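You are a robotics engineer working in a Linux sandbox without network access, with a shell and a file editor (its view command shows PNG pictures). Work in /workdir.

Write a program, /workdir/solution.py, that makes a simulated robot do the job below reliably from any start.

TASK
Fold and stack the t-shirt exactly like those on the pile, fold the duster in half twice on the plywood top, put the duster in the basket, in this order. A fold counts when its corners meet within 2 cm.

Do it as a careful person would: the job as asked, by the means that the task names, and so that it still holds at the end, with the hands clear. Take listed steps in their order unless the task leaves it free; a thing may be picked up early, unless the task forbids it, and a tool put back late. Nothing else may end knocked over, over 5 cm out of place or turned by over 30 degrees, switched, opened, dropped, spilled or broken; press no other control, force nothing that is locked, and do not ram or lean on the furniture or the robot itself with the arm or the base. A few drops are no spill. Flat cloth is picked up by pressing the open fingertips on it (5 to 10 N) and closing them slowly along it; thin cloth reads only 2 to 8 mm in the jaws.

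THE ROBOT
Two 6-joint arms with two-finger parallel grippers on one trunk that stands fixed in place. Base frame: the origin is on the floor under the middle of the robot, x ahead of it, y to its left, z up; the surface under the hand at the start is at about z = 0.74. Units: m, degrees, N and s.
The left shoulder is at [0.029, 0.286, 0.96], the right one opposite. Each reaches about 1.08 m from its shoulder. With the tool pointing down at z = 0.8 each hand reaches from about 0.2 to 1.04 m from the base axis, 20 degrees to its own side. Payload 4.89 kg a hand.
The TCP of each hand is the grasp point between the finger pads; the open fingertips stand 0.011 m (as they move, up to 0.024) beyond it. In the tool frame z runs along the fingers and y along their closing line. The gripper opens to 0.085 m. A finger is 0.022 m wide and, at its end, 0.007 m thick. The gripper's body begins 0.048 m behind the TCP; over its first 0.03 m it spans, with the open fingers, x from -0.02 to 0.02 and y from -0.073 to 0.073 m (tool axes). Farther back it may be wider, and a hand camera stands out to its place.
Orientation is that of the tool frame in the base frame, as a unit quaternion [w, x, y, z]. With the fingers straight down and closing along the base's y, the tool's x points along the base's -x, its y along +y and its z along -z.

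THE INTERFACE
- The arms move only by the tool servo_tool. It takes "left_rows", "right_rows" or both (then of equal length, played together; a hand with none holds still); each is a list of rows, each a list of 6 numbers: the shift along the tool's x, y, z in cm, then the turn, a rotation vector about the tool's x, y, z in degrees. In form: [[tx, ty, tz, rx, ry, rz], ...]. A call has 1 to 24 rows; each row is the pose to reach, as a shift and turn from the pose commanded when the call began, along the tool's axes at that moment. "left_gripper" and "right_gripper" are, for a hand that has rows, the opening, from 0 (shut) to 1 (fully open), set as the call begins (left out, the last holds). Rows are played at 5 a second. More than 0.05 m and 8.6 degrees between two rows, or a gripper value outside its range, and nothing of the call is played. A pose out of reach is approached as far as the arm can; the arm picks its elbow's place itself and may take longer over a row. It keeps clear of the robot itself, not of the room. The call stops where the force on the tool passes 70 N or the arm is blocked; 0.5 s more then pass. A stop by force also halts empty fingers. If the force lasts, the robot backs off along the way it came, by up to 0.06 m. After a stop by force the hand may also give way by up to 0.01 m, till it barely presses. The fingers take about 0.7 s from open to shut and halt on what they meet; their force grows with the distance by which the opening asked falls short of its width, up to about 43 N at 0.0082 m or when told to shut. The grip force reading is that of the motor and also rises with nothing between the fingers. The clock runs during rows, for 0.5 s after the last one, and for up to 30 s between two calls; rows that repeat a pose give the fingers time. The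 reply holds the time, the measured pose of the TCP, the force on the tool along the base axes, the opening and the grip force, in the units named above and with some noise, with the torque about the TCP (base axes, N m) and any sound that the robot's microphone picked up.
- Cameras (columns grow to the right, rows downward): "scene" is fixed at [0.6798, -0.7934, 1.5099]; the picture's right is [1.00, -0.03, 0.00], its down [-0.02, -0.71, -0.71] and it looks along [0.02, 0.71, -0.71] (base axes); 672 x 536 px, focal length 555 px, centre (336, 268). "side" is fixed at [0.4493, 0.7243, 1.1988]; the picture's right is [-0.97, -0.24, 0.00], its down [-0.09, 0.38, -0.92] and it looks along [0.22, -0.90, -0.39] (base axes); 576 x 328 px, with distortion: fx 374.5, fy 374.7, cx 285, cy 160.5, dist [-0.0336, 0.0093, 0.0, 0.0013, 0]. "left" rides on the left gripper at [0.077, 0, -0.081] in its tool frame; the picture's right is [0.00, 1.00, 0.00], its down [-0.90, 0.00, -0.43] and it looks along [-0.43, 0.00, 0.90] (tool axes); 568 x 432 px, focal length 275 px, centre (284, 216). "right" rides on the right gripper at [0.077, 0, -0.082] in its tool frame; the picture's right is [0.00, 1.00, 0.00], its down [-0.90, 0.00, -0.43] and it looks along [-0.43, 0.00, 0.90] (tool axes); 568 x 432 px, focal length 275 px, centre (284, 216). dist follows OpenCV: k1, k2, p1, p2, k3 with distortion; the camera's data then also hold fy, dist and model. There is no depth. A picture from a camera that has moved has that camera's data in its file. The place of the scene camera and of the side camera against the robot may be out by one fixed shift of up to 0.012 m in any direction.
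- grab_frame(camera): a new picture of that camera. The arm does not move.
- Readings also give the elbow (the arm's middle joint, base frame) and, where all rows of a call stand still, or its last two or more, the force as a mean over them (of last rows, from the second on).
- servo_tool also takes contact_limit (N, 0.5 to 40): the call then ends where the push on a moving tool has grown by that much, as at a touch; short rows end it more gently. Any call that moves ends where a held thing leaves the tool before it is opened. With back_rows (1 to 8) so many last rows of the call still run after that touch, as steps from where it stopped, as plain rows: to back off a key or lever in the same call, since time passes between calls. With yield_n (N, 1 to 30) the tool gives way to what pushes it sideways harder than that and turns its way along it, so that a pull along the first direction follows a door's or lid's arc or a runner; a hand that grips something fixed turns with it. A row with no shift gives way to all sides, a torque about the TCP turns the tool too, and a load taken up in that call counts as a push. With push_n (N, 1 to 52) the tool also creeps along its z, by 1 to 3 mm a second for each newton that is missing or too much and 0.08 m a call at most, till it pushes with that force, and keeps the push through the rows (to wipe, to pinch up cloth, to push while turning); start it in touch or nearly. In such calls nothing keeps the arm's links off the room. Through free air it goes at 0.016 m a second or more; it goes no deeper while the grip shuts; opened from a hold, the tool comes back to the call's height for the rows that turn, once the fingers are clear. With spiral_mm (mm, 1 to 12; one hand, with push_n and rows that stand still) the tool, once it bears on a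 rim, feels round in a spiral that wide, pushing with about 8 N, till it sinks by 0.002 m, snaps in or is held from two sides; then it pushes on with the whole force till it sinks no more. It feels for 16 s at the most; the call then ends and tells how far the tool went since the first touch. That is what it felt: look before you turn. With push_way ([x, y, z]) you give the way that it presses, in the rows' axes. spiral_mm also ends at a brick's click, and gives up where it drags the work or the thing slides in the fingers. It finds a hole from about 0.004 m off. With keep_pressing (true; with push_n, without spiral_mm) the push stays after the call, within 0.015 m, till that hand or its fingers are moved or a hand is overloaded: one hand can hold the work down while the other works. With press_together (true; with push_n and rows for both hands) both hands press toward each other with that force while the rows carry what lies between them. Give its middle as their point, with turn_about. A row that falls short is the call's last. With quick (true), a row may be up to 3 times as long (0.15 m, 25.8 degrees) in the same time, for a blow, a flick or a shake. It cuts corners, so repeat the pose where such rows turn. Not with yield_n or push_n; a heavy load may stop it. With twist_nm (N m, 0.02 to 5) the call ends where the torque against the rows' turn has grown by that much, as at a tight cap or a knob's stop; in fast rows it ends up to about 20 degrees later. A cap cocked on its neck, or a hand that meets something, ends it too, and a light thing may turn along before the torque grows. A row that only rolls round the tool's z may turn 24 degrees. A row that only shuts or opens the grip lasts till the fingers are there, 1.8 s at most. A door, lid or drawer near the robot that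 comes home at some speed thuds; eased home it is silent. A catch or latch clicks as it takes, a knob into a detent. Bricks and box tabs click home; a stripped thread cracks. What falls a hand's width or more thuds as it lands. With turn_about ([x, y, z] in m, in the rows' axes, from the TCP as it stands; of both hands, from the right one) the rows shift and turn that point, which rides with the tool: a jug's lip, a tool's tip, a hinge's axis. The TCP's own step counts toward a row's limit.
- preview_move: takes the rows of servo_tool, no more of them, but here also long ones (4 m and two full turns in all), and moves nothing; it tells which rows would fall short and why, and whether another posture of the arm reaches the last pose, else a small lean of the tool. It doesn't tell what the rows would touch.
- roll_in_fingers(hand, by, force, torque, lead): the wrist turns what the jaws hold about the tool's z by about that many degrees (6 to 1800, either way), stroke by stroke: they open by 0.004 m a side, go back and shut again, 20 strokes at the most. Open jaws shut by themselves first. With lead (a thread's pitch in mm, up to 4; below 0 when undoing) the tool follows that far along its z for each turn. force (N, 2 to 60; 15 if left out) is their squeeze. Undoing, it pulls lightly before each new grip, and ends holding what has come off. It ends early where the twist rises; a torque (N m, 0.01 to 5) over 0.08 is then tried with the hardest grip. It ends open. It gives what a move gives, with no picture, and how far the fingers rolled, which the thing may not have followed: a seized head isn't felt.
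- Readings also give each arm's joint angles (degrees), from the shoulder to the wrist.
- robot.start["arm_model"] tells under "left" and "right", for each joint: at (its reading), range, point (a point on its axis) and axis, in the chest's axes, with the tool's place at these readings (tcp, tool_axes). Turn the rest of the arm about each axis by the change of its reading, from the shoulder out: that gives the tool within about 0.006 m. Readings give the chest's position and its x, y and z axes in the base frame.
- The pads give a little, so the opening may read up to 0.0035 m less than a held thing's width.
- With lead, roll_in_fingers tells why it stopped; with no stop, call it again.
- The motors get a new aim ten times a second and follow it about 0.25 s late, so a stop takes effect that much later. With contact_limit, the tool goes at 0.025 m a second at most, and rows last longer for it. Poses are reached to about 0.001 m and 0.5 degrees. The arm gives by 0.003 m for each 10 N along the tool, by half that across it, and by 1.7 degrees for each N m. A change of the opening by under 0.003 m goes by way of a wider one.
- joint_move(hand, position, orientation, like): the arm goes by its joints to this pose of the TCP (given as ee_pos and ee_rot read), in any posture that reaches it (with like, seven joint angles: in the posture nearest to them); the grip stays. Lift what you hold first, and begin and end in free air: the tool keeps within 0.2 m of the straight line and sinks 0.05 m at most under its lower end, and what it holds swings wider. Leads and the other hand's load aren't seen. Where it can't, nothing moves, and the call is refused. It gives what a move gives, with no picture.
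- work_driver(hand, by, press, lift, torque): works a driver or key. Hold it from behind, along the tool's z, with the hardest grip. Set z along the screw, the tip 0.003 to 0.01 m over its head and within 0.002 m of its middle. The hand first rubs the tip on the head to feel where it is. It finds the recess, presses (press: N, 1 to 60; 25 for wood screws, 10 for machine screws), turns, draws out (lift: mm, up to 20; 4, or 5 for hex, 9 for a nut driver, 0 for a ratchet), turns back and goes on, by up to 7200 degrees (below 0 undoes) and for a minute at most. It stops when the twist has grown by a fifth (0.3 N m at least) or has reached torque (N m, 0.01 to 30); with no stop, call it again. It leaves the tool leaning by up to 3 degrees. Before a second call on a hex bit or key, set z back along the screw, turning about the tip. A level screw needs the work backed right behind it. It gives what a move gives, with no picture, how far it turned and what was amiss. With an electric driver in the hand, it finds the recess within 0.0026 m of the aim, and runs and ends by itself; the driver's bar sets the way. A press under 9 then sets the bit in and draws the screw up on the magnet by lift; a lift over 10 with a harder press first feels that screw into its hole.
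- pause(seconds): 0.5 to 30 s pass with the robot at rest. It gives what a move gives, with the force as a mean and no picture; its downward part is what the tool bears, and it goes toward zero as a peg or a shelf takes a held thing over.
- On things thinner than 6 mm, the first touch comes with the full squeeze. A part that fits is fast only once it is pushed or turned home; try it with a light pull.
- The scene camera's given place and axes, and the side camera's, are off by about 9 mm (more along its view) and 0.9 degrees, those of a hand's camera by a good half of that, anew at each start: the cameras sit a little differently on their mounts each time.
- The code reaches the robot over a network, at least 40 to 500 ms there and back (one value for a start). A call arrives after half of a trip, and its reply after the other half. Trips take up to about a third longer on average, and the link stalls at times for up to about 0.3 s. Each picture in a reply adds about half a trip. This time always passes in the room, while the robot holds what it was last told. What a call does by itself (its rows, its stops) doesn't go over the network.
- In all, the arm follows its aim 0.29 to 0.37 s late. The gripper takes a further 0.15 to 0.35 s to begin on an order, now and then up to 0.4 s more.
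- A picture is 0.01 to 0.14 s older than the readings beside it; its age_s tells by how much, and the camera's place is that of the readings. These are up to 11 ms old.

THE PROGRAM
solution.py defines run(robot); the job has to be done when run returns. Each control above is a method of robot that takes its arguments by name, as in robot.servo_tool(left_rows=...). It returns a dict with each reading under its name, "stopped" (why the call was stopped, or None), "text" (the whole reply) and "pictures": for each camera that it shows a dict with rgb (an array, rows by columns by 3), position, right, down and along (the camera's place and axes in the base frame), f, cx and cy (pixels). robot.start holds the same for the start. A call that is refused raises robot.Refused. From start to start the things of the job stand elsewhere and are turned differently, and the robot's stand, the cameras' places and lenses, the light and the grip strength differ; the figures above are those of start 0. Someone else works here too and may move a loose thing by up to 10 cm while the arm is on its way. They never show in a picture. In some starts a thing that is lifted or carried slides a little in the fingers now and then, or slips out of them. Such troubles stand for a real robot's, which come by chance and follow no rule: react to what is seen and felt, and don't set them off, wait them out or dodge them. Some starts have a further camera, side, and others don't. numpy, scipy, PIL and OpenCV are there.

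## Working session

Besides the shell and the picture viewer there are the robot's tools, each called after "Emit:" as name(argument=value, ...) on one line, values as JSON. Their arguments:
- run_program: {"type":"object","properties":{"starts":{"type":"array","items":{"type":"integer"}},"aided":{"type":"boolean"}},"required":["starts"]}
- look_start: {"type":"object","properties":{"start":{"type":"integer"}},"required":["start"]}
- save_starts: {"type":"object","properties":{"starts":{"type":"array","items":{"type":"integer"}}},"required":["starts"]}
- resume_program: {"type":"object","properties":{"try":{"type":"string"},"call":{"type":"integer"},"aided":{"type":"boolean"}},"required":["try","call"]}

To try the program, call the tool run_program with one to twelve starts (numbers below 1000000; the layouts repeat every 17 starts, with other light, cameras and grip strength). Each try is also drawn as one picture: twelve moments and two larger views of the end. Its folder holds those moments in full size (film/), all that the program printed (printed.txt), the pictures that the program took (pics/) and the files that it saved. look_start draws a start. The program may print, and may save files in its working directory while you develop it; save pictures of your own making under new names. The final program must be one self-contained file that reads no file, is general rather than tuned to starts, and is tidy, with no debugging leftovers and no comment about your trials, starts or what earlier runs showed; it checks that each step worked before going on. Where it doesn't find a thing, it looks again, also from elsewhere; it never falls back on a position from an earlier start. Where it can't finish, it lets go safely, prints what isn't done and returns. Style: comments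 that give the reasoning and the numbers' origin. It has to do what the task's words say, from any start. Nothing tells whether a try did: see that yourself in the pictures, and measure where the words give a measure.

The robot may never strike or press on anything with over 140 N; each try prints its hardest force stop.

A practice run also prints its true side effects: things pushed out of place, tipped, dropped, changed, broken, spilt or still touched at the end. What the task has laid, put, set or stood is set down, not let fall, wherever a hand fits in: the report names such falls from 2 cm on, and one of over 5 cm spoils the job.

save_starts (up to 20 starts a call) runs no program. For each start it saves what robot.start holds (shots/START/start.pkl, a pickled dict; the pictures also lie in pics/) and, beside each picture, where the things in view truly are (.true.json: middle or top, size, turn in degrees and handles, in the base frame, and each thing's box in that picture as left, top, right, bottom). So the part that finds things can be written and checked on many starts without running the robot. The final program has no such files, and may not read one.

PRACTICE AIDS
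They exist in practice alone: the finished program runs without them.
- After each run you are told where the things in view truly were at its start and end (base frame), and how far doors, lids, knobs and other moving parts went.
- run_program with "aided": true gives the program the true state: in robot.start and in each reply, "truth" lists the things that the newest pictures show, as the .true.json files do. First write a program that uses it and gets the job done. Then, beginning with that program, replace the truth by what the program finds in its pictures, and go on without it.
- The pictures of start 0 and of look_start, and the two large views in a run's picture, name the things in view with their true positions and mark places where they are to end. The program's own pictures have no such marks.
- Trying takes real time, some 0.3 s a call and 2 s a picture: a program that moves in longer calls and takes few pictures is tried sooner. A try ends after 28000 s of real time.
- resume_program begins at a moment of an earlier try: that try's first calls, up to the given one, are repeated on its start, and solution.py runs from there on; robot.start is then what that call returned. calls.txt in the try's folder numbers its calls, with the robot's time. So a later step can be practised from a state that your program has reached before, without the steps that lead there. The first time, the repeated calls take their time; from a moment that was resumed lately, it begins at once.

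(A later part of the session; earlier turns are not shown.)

View /workdir/tmp/a.png

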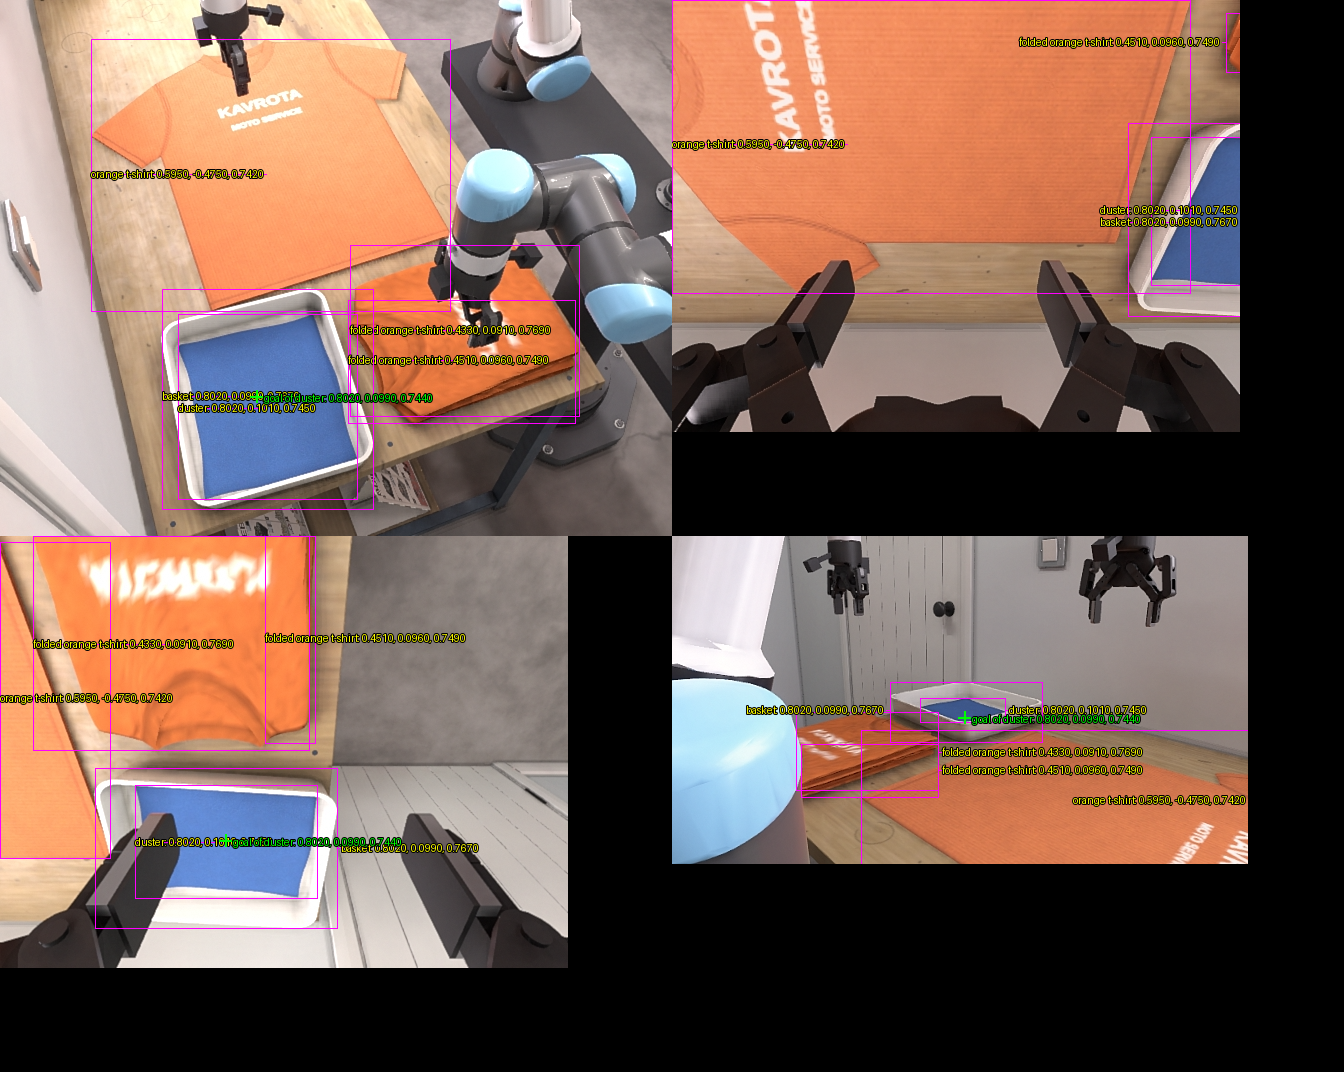

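View /workdir/tmp/b.png

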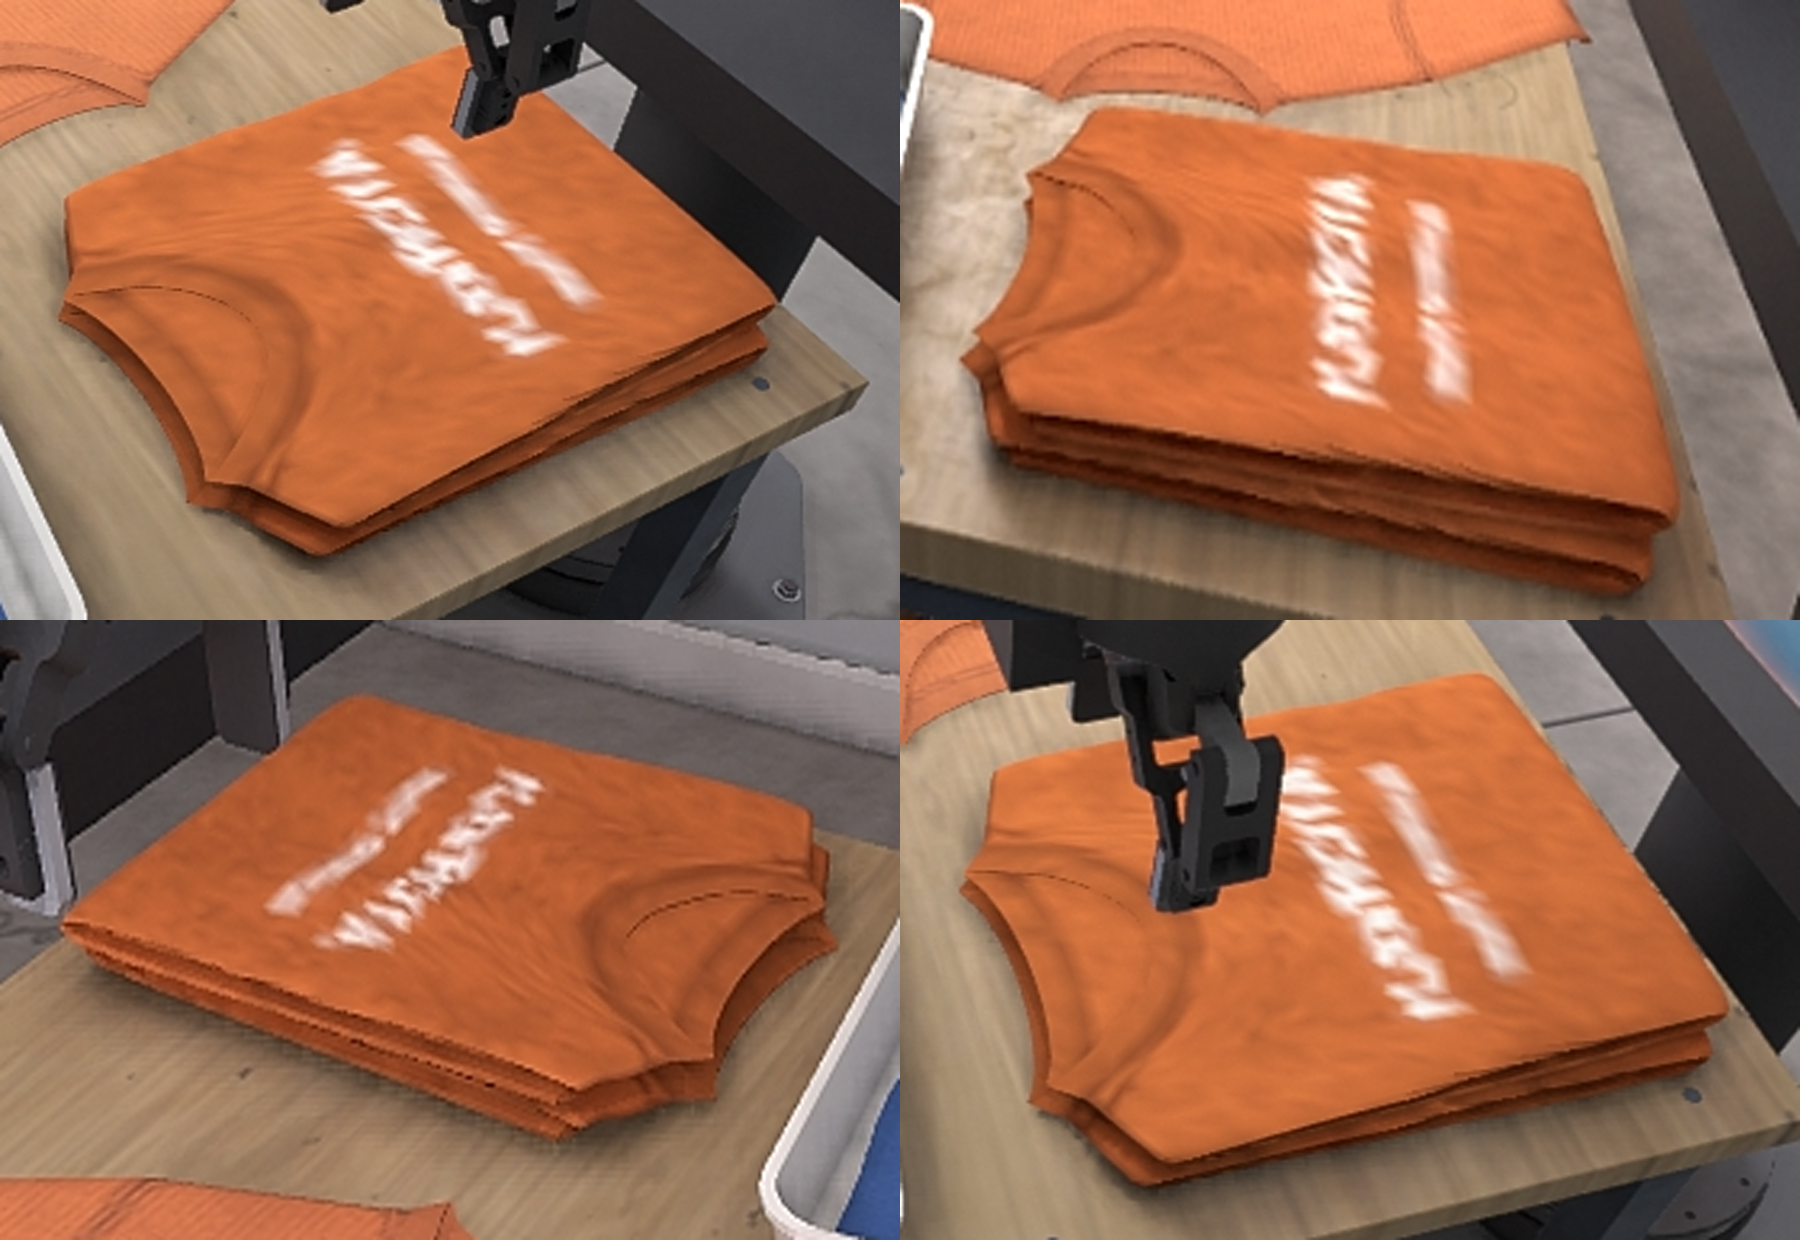

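```bash
mkdir -p /workdir/dev && cd /workdir && cat > dev/lib0.py <<'EOF'
import numpy as np, cv2, time
from scipy.spatial.transform import Rotation as Rot, Slerp
TABLE=0.74
HANDS=('left','right')
def quatR(q): return Rot.from_quat([q[1],q[2],q[3],q[0]])
DOWN=quatR([0,0,1,0])
def orient(yaw=0,tilt=0,tilt_dir=0):
    """fingers down, turned by yaw about vertical; fingers lean by tilt toward the direction tilt_dir"""
    a=np.radians(tilt_dir)
    return Rot.from_rotvec(np.radians(tilt)*np.array([np.sin(a),-np.cos(a),0]))*Rot.from_euler('z',yaw,degrees=True)*DOWN
class Bot:
    def __init__(s,robot):
        s.r=robot; s.last=robot.start; s.t0=time.time()
    def pos(s,h): return np.array(s.last[h+'_ee_pos'])
    def rot(s,h): return quatR(s.last[h+'_ee_rot'])
    def log(s,tag=''):
        L=s.last
        print(f"[{time.time()-s.t0:.0f}s t={L['t']:.1f}] {tag} stop={L.get('stopped')}",*[f"| {h[0]} {L[h+'_ee_pos']} F{L[h+'_ft_force']} o{L[h+'_opening']} g{L[h+'_grasp_force']}" for h in HANDS],flush=True)
    def servo(s,**k):
        s.last=s.r.servo_tool(**k); return s.last
    def play(s,paths,grip=None,**k):
        """paths: hand -> list of (pos,Rot) one per row"""
        n=len(next(iter(paths.values())))
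        for i in range(0,n,24):
            a=dict(k)
            for h,p in paths.items():
                p0,R0=s.pos(h),s.rot(h); inv=R0.inv()
                a[h+'_rows']=[[*map(float,100*inv.apply(q-p0)),*map(float,(inv*R).as_rotvec(degrees=True))] for q,R in p[i:i+24]]
                if grip and h in grip: a[h+'_gripper']=grip[h]
            s.servo(**a)
            if s.last['stopped']: break
        return s.last
    def go(s,step=0.04,turn=7.5,grip=None,opts={},**goals):
        """goals: hand -> list of waypoints (pos,Rot or None)"""
        for h in goals:
            if isinstance(goals[h],tuple): goals[h]=[goals[h]]
        cur={h:(s.pos(h),s.rot(h)) for h in goals}; paths={h:[] for h in goals}
        for i in range(len(next(iter(goals.values())))):
            nxt={h:(np.array(g[i][0],float),g[i][1] if g[i][1] is not None else cur[h][1]) for h,g in goals.items()}
            n=max(1,*[int(np.ceil(max(np.linalg.norm(nxt[h][0]-cur[h][0])/step,np.degrees((cur[h][1].inv()*nxt[h][1]).magnitude())/turn))) for h in goals])
            for h in goals:
                rv=(cur[h][1].inv()*nxt[h][1]).as_rotvec()
                for j in range(1,n+1):
                    paths[h].append((cur[h][0]+(nxt[h][0]-cur[h][0])*j/n,cur[h][1]*Rot.from_rotvec(rv*j/n)))
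            cur=nxt
        return s.play(paths,grip,**opts)
    def pic(s,c):
        r=s.r.grab_frame(camera=c); return r['pictures'][c]
EOF
cat > dev/e1.py <<'EOF'
def run(robot):
    b=Bot(robot); b.log('start')
    r=b.go(right=([0.5,-0.45,1.3],orient(0,20,180)),left=([0.5,0.1,1.25],orient(0,20,180))); b.log('up')
    print(r.keys(), list(r['pictures'])); print(r['text']); print(r.get('truth'))
    r2=robot.grab_frame(camera='right'); print(r2.keys(), r2['text']); b.log('pic')
    b.pic('left'); b.pic('scene'); b.log('pic')
    # pinch
    b.go(right=([0.735,-0.76,0.78],orient(0)),grip={'right':0.5}); b.log('over')
    b.pic('right')
    b.go(right=([0.735,-0.76,0.745],None),step=0.005,opts=dict(contact_limit=4)); b.log('touch'); print(b.last['text'])
    b.servo(right_rows=[[0]*6]*5,push_n=7); b.log('push')
    b.pic('right')
    for g in (0.35,0.2,0.0):
        b.servo(right_rows=[[0]*6]*3,push_n=7,right_gripper=g); b.log('close')
    print(b.last['text'])
    b.pic('right')
    b.go(right=([0.735,-0.76,0.80],None),step=0.02); b.log('lift')
    b.pic('right'); b.pic('side')
    b.go(right=([0.735,-0.70,1.0],None),step=0.03); b.log('lift')
    b.pic('right'); b.pic('side'); b.pic('scene')
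    print(b.last.get('truth'))
EOF
cat dev/lib0.py dev/e1.py > solution.py
```

```text
(no output)
```

Emit:
run_program(starts=[0], aided=true)

```text
start 0: the program ran to its end; ended at 30 s after 20 calls; force stops 0; side effects: shop tee is still touched; picture: runs/003_start0/film.png
truly, at the start (base frame, m): orange t-shirt middle [0.593, -0.445, 0.742]; duster middle [0.831, 0.082, 0.745]; plywood top top [0.63, -0.675, 0.74], turned -90.0 degrees; wash basket top [0.832, 0.081, 0.744], turned -79.0 degrees; folded orange t-shirt middle [0.434, 0.091, 0.769], turned -89.0 degrees; folded orange t-shirt middle [0.451, 0.096, 0.749], turned -91.0 degrees
truly, at the end (base frame, m): orange t-shirt middle [0.618, -0.466, 0.779]; duster middle [0.831, 0.082, 0.745]; wash basket top [0.832, 0.081, 0.744], turned -79.0 degrees
.0001, 0.0001, 1.0]]
stopped in row 6 (right hand): the force on the tool changed by as much as was asked; the commanded pose now lies on the row's line, as far along as the tool got
[51s t=14.3] push stop=None | l [0.4988, 0.1015, 1.2495] F[-1.2, 0.2, -0.6] o0.0852 g0.0 | r [0.7332, -0.7618, 0.7645] F[-0.6, 0.1, 7.9] o0.0424 g0.6
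[91s t=17.4] close stop=None | l [0.4989, 0.1015, 1.2495] F[0.1, -1.2, 0.7] o0.0852 g0.1 | r [0.7328, -0.7617, 0.7658] F[0.2, 0.4, 8.5] o0.0293 g0.5
[128s t=20.1] close stop=None | l [0.4988, 0.1015, 1.2495] F[0.2, 0.1, 0.2] o0.0852 g0.0 | r [0.7332, -0.7619, 0.7664] F[-1.5, 0.1, 8.3] o0.0164 g1.8
[170s t=22.4] close stop=None | l [0.4989, 0.1014, 1.2495] F[-0.5, -0.9, -0.7] o0.0852 g0.1 | r [0.7329, -0.7617, 0.7665] F[0.7, -0.5, 6.3] o0.0037 g42.7
t: 22.4
left_ee_pos: [0.4989, 0.1014, 1.2495]
left_ee_rot: [-0.175, 0.001, 0.985, -0.002]
left_ft_force: [-0.5, -0.9, -0.7]
left_mean force: [0.0, -0.09, -0.18]
left_wrist_torque: [0.01, 0.01, 0.0]
left_opening: 0.0852
left_grasp_force: 0.1
left_joint angles: [18.7, 19.1, 0.0, 48.7, 48.8, 83.5, 17.5]
left_elbow: [0.1874, 0.3686, 1.3598]
right_ee_pos: [0.7329, -0.7617, 0.7665]
right_ee_rot: [0.0, 0.001, 1.0, -0.003]
right_ft_force: [0.7, -0.5, 6.3]
right_mean force: [-0.26, -0.94, 6.52]
right_wrist_torque: [-0.03, -0.02, 0.03]
right_opening: 0.0037
right_grasp_force: 42.7
right_joint angles: [-37.1, 49.5, 0.0, 76.0, 125.6, 90.3, -37.0]
right_elbow: [0.3223, -0.6086, 1.2354]
right joints allow a turn about the tool's z of: [210.0, -130.0]
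chest position: [-0.0001, -0.0, 0.9601]
chest axes: [[1.0, 0.0, 0.0001], [0.0, 1.0, -0.0001], [-0.0001, 0.0001, 1.0]]
[225s t=24.4] lift stop=None | l [0.4991, 0.1012, 1.2494] F[-0.1, -0.8, 1.0] o0.0852 g0.1 | r [0.7352, -0.7598, 0.7952] F[-0.6, -0.4, -0.7] o0.0037 g42.8
[360s t=28.4] lift stop=None | l [0.4991, 0.1012, 1.2494] F[-0.9, 0.3, -0.5] o0.0852 g0.1 | r [0.735, -0.698, 1.0014] F[0.1, 1.0, -0.7] o0.0037 g42.9
[{'name': 'orange t-shirt', 'centre': [0.618, -0.466, 0.779], 'corners': [[0.226, -0.403, 0.743], [0.616, -0.808, 0.742], [0.948, -0.278, 0.742], [0.633, -0.13, 0.742]], 'top_z': 0.992}, {'name': 'duster', 'centre': [0.831, 0.082, 0.745], 'corners': [[0.684, 0.202, 0.745], [0.738, -0.082, 0.745], [0.988, -0.04, 0.745], [0.934, 0.244, 0.746]], 'top_z': 0.746}, {'name': 'plywood top', 'top': [0.63, -0.675, 0.74], 'size': [1.89, 0.79], 'yaw': -90.0}, {'name': 'wash basket', 'top': [0.832, 0.081, 0.744], 'size': [0.314, 0.274], 'yaw': -79.0}]
```

```bash
cd /workdir; cut -c1-330 runs/003_start0/printed.txt | grep -v '^left_\|^right_\|^chest' ; cat runs/003_start0/calls.txt | cut -c1-200; ls runs/003_start0 runs/003_start0/*/; which gcc g++ cc clang tcc rustc go; pip list 2>/dev/null
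```

```text
[0s t=0.0] start stop=None | l [0.5335, 0.1726, 1.1093] F[-1.0, -0.2, 0.2] o0.0852 g0.0 | r [0.5077, -0.2372, 1.1191] F[-0.3, 0.2, -0.2] o0.0852 g0.1
[2s t=2.7] up stop=None | l [0.4984, 0.1011, 1.2499] F[-0.6, -0.7, 0.8] o0.0852 g0.2 | r [0.5003, -0.4498, 1.2996] F[0.6, -1.0, -0.3] o0.0852 g0.1
dict_keys(['stopped', 'text', 't', 'left_ee_pos', 'left_ee_rot', 'left_ft_force', 'left_wrist_torque', 'left_opening', 'left_grasp_force', 'left_joint angles', 'left_elbow', 'right_ee_pos', 'right_ee_rot', 'right_ft_force', 'right_wrist_torque', 'right_opening', 'right_grasp_force', 'right_joint angles', 'right_elbow', "left joi
t: 2.7
left joints allow a turn about the tool's z of: [190.0, -150.0]
right joints allow a turn about the tool's z of: [190.0, -150.0]
[{'name': 'orange t-shirt', 'centre': [0.593, -0.445, 0.742], 'corners': [[0.211, -0.317, 0.733], [0.399, -0.844, 0.742], [0.892, -0.773, 0.742], [0.936, -0.22, 0.742]], 'top_z': 0.746}, {'name': 'duster', 'centre': [0.831, 0.082, 0.745], 'corners': [[0.684, 0.202, 0.745], [0.738, -0.082, 0.745], [0.988, -0.04, 0.745], [0.934, 0
dict_keys(['stopped', 'text', 'taken', 'truth', 'pictures']) taken
[4s t=2.7] pic stop=None | l [0.4984, 0.1011, 1.2499] F[-0.6, -0.7, 0.8] o0.0852 g0.2 | r [0.5003, -0.4498, 1.2996] F[0.6, -1.0, -0.3] o0.0852 g0.1
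[6s t=2.7] pic stop=None | l [0.4984, 0.1011, 1.2499] F[-0.6, -0.7, 0.8] o0.0852 g0.2 | r [0.5003, -0.4498, 1.2996] F[0.6, -1.0, -0.3] o0.0852 g0.1
[11s t=9.3] over stop=None | l [0.4992, 0.1011, 1.2494] F[-0.4, 0.2, 0.1] o0.0852 g0.1 | r [0.734, -0.7651, 0.7815] F[-0.9, 0.3, -0.9] o0.0424 g0.0
[26s t=12.2] touch stop=stopped in row 6 (right hand): the force on the tool changed by as much as was asked; the commanded pose now lies on the row's line, as far along as the tool got | l [0.499, 0.1014, 1.2494] F[0.3, -0.2, 0.1] o0.0852 g0.1 | r [0.7336, -0.7622, 0.765] F[-0.9, -0.2, 1.8] o0.0424 g0.4
t: 12.2
right joints allow a turn about the tool's z of: [210.0, -130.0]
stopped in row 6 (right hand): the force on the tool changed by as much as was asked; the commanded pose now lies on the row's line, as far along as the tool got
[51s t=14.3] push stop=None | l [0.4988, 0.1015, 1.2495] F[-1.2, 0.2, -0.6] o0.0852 g0.0 | r [0.7332, -0.7618, 0.7645] F[-0.6, 0.1, 7.9] o0.0424 g0.6
[91s t=17.4] close stop=None | l [0.4989, 0.1015, 1.2495] F[0.1, -1.2, 0.7] o0.0852 g0.1 | r [0.7328, -0.7617, 0.7658] F[0.2, 0.4, 8.5] o0.0293 g0.5
[128s t=20.1] close stop=None | l [0.4988, 0.1015, 1.2495] F[0.2, 0.1, 0.2] o0.0852 g0.0 | r [0.7332, -0.7619, 0.7664] F[-1.5, 0.1, 8.3] o0.0164 g1.8
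[170s t=22.4] close stop=None | l [0.4989, 0.1014, 1.2495] F[-0.5, -0.9, -0.7] o0.0852 g0.1 | r [0.7329, -0.7617, 0.7665] F[0.7, -0.5, 6.3] o0.0037 g42.7
t: 22.4
right joints allow a turn about the tool's z of: [210.0, -130.0]
[225s t=24.4] lift stop=None | l [0.4991, 0.1012, 1.2494] F[-0.1, -0.8, 1.0] o0.0852 g0.1 | r [0.7352, -0.7598, 0.7952] F[-0.6, -0.4, -0.7] o0.0037 g42.8
[360s t=28.4] lift stop=None | l [0.4991, 0.1012, 1.2494] F[-0.9, 0.3, -0.5] o0.0852 g0.1 | r [0.735, -0.698, 1.0014] F[0.1, 1.0, -0.7] o0.0037 g42.9
[{'name': 'orange t-shirt', 'centre': [0.618, -0.466, 0.779], 'corners': [[0.226, -0.403, 0.743], [0.616, -0.808, 0.742], [0.948, -0.278, 0.742], [0.633, -0.13, 0.742]], 'top_z': 0.992}, {'name': 'duster', 'centre': [0.831, 0.082, 0.745], 'corners': [[0.684, 0.202, 0.745], [0.738, -0.082, 0.745], [0.988, -0.04, 0.745], [0.934, 0
1 2.7 s servo_tool
2 3.2 s grab_frame
3 3.8 s grab_frame
4 4.4 s grab_frame
5 9.3 s servo_tool
6 9.7 s grab_frame
7 12.2 s servo_tool
8 14.3 s servo_tool
9 14.7 s grab_frame
10 17.4 s servo_tool
11 20.1 s servo_tool
12 22.4 s servo_tool
13 22.8 s grab_frame
14 24.4 s servo_tool
15 24.8 s grab_frame
16 25.4 s grab_frame
17 28.4 s servo_tool
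18 28.9 s grab_frame
19 29.4 s grab_frame
20 30.0 s grab_frame
runs/003_start0:
calls.txt
film
film.png
pics
printed.txt
solution.py

runs/003_start0/film/:
00_0s.png
01_4s.png
02_4s.png
03_10s.png
04_18s.png
05_18s.png
06_23s.png
07_23s.png
08_29s.png
09_30s.png
10_30s.png
11_30s.png

runs/003_start0/pics/:
000_left.json
000_left.png
000_right.json
000_right.png
000_scene.json
000_scene.png
000_side.json
000_side.png
002_right.json
002_right.png
003_left.json
003_left.png
004_scene.json
004_scene.png
006_right.json
006_right.png
010_right.json
010_right.png
015_right.json
015_right.png
018_right.json
018_right.png
019_side.json
019_side.png
022_right.json
022_right.png
023_side.json
023_side.png
024_scene.json
024_scene.pngwhich: no gcc in (/usr/local/sbin:/usr/local/bin:/usr/sbin:/usr/bin:/sbin:/bin)
which: no g++ in (/usr/local/sbin:/usr/local/bin:/usr/sbin:/usr/bin:/sbin:/bin)
which: no cc in (/usr/local/sbin:/usr/local/bin:/usr/sbin:/usr/bin:/sbin:/bin)
which: no clang in (/usr/local/sbin:/usr/local/bin:/usr/sbin:/usr/bin:/sbin:/bin)
which: no tcc in (/usr/local/sbin:/usr/local/bin:/usr/sbin:/usr/bin:/sbin:/bin)
which: no rustc in (/usr/local/sbin:/usr/local/bin:/usr/sbin:/usr/bin:/sbin:/bin)
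which: no go in (/usr/local/sbin:/usr/local/bin:/usr/sbin:/usr/bin:/sbin:/bin)
```

View /workdir/runs/003_start0/film.png

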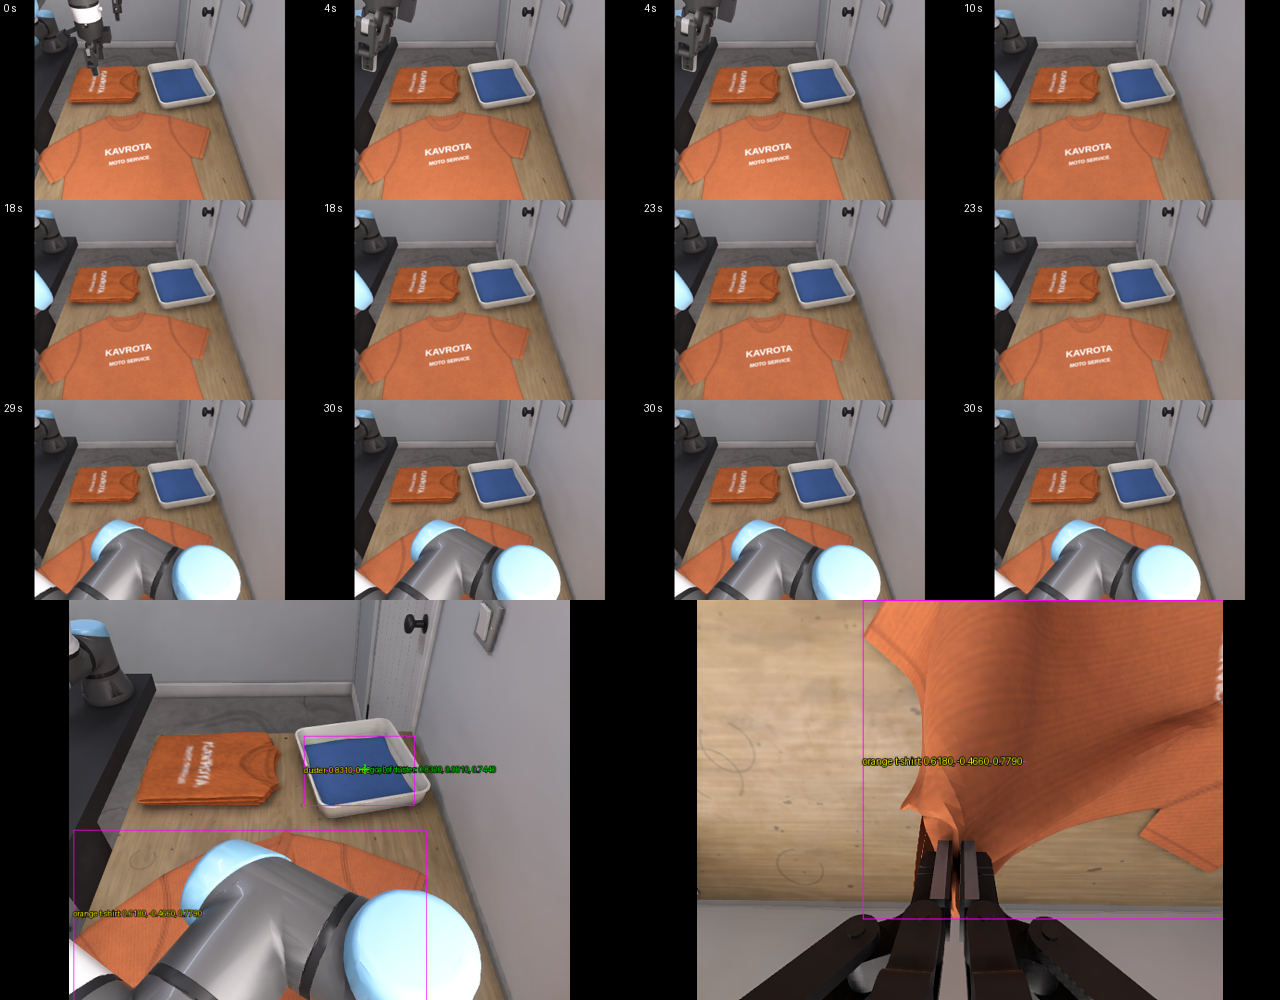

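```bash
cd /workdir; cat > dev/mont.py <<'EOF'
import sys,cv2,numpy as np,glob,os
def mont(files,out,cols=3,w=568,h=432):
    ims=[]
    for f in files:
        im=cv2.imread(f); s=min(w/im.shape[1],h/im.shape[0]); im=cv2.resize(im,None,fx=s,fy=s,interpolation=cv2.INTER_AREA if s<1 else cv2.INTER_CUBIC)
        c=np.zeros((h,w,3),np.uint8); c[:im.shape[0],:im.shape[1]]=im[:h,:w]
        cv2.putText(c,os.path.basename(f)[:-4],(5,18),0,0.6,(0,255,255),2); ims.append(c)
    while len(ims)%cols: ims.append(np.zeros_like(ims[0]))
    cv2.imwrite(out,np.vstack([np.hstack(ims[i:i+cols]) for i in range(0,len(ims),cols)]))
if __name__=='__main__':
    a=sys.argv[1:]; cols=3;w=568
    while a[0].startswith('-'):
        if a[0]=='-c': cols=int(a[1])
        if a[0]=='-w': w=int(a[1])
        a=a[2:]
    mont(a,'/workdir/tmp/m.png',cols,w,int(w*0.76))
EOF
cd runs/003_start0/pics; python3 /workdir/dev/mont.py 002_right.png 003_left.png 006_right.png 010_right.png 015_right.png 018_right.png 019_side.png 022_right.png 023_side.png
```

```text
(no output)
```

View /workdir/tmp/m.png

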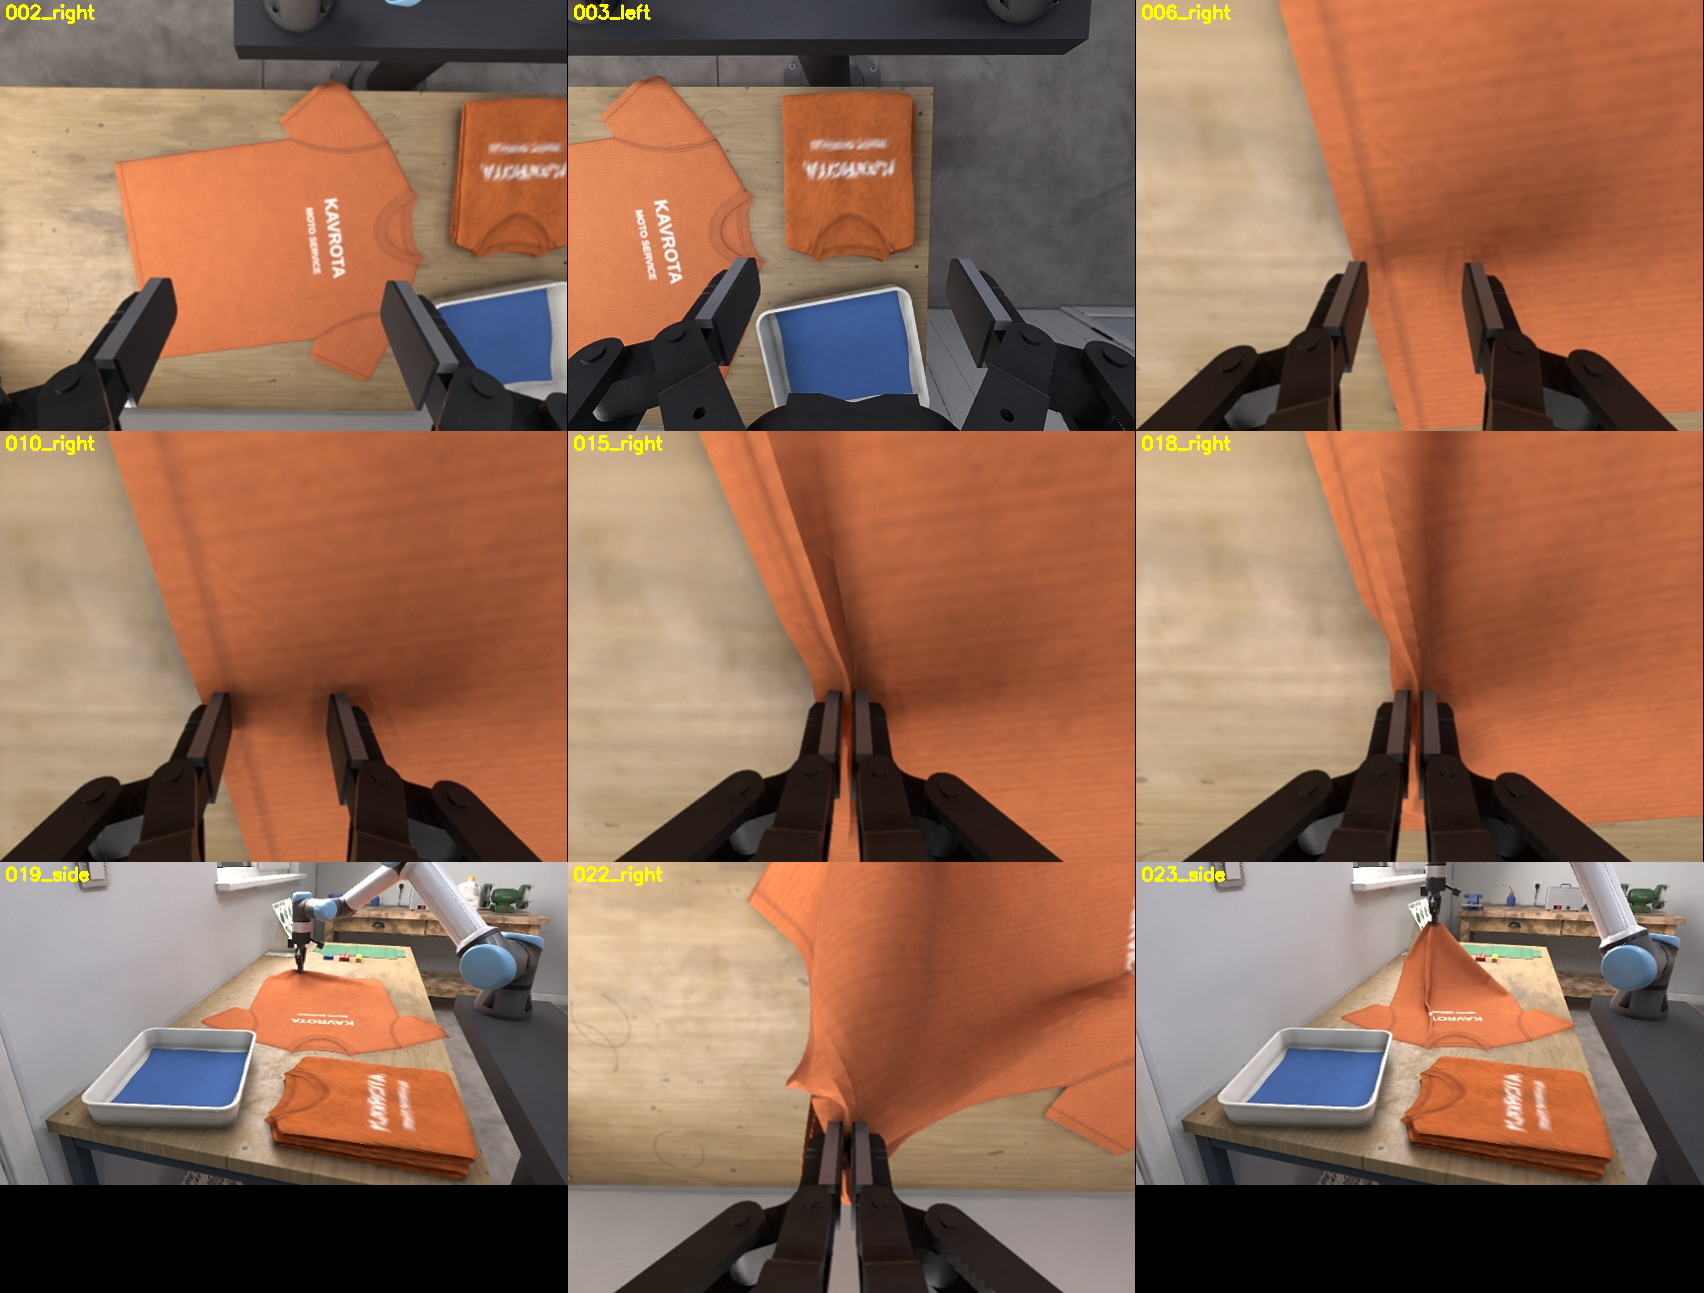

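```bash
cd /workdir; cat > dev/ortho.py <<'EOF'
import json,cv2,numpy as np,sys
def load(f):
    c=json.load(open(f[:-4]+'.json')); c['rgb']=cv2.imread(f)[...,::-1].copy(); return c
def project(c,P):
    d=np.asarray(P)-np.array(c['position']); z=d@np.array(c['along'])
    x=d@np.array(c['right'])/z; y=d@np.array(c['down'])/z
    if 'dist' in c:
        k1,k2,p1,p2,k3=c['dist']; r=x*x+y*y; g=1+k1*r+k2*r*r+k3*r**3
        x,y=x*g+2*p1*x*y+p2*(r+2*x*x),y*g+p1*(r+2*y*y)+2*p2*x*y
    return np.stack([c['cx']+c['f']*x,c['cy']+c.get('fy',c['f'])*y],-1),z
def ortho(c,z=0.742,box=(0.15,1.1,-1.0,0.35),res=0.001,grid=True):
    xs=np.arange(box[0],box[1],res); ys=np.arange(box[2],box[3],res)
    Y,X=np.meshgrid(ys,xs); uv,d=project(c,np.stack([X,Y,np.full_like(X,z)],-1)); uv[d<0]=-9
    im=cv2.remap(c['rgb'],uv[...,0].astype('f4')-.5,uv[...,1].astype('f4')-.5,cv2.INTER_CUBIC)[...,::-1].copy()
    if grid:
        for x in np.arange(np.ceil(box[0]*10)/10,box[1],0.1):
            for y in np.arange(np.ceil(box[2]*10)/10,box[3],0.1):
                cv2.drawMarker(im,(round((y-box[2])/res),round((x-box[0])/res)),(0,255,0),cv2.MARKER_CROSS,7)
            cv2.putText(im,f'{x:.1f}',(0,round((x-box[0])/res)),0,0.45,(0,255,255))
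        for y in np.arange(np.ceil(box[2]*10)/10,box[3],0.1): cv2.putText(im,f'{y:.1f}',(round((y-box[2])/res)-12,12),0,0.45,(0,255,255))
    return im
if __name__=='__main__':
    cv2.imwrite('/workdir/tmp/o.png',ortho(load(sys.argv[1]),float(sys.argv[2]) if len(sys.argv)>2 else 0.742))
EOF
python3 -c "
import sys; sys.path.insert(0,'dev')
from ortho import *
a=ortho(load('runs/003_start0/pics/002_right.png'),box=(0.15,1.05,-0.95,0.0))
b=ortho(load('runs/003_start0/pics/003_left.png'),0.778,box=(0.2,0.65,-0.12,0.3),res=0.0005)
cv2.imwrite('tmp/o.png',np.hstack([a[:900],b[:900]]))
"
```

```text
(no output)
```

View /workdir/tmp/o.png

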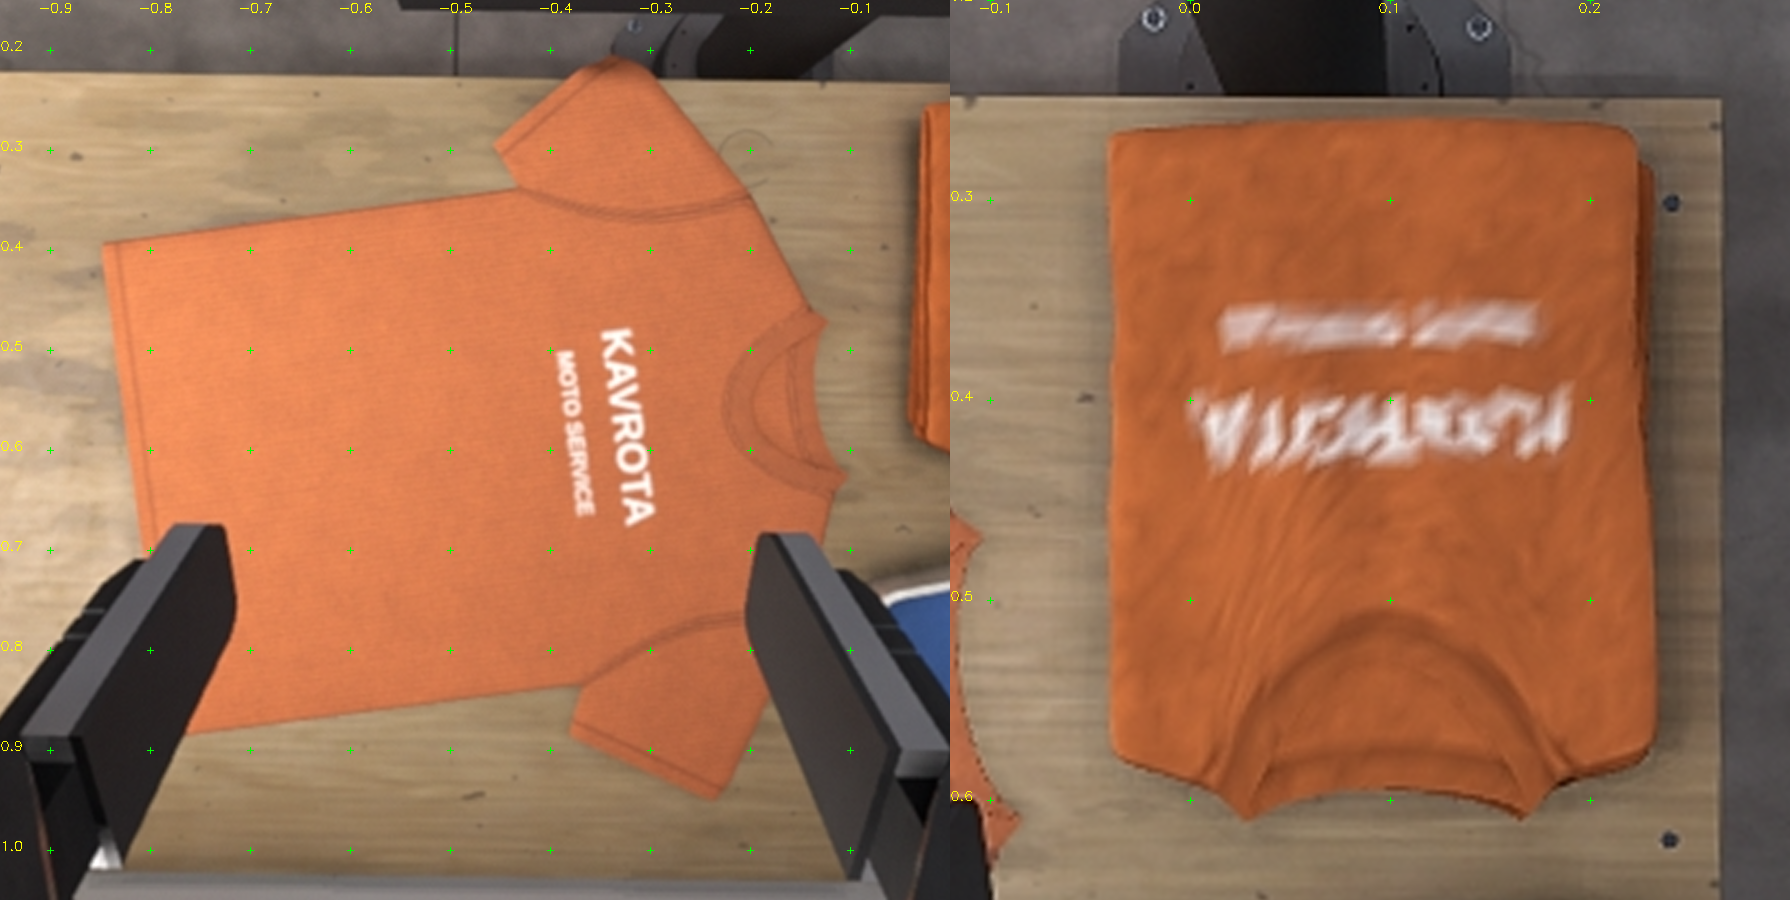

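```bash
cd /workdir; cat > dev/e2.py <<'EOF'
def run(robot):
    import os
    b=Bot(robot); print('T0',time.time(), os.getcwd(), os.cpu_count())
    def cam(x,y,z,yaw,lean): return ([x,y,z],orient(yaw,lean,yaw+180))
    for R,L in [(cam(0.66,-0.45,1.28,0,15),cam(0.62,0.12,1.25,0,15)),
                (cam(0.6,-0.36,1.28,90,20),cam(0.62,0.2,1.22,70,20)),
                (cam(0.6,-0.58,1.28,-90,20),cam(0.6,-0.02,1.22,-90,20)),
                (cam(0.55,-0.35,1.05,0,0),cam(0.6,0.08,1.02,0,0))]:
        b.go(right=R,left=L); b.log('at'); b.pic('right'); b.pic('left')
    b.pic('scene')
    print('T1',time.time())
EOF
cat dev/lib0.py dev/e2.py > solution.py
```

```text
(no output)
```

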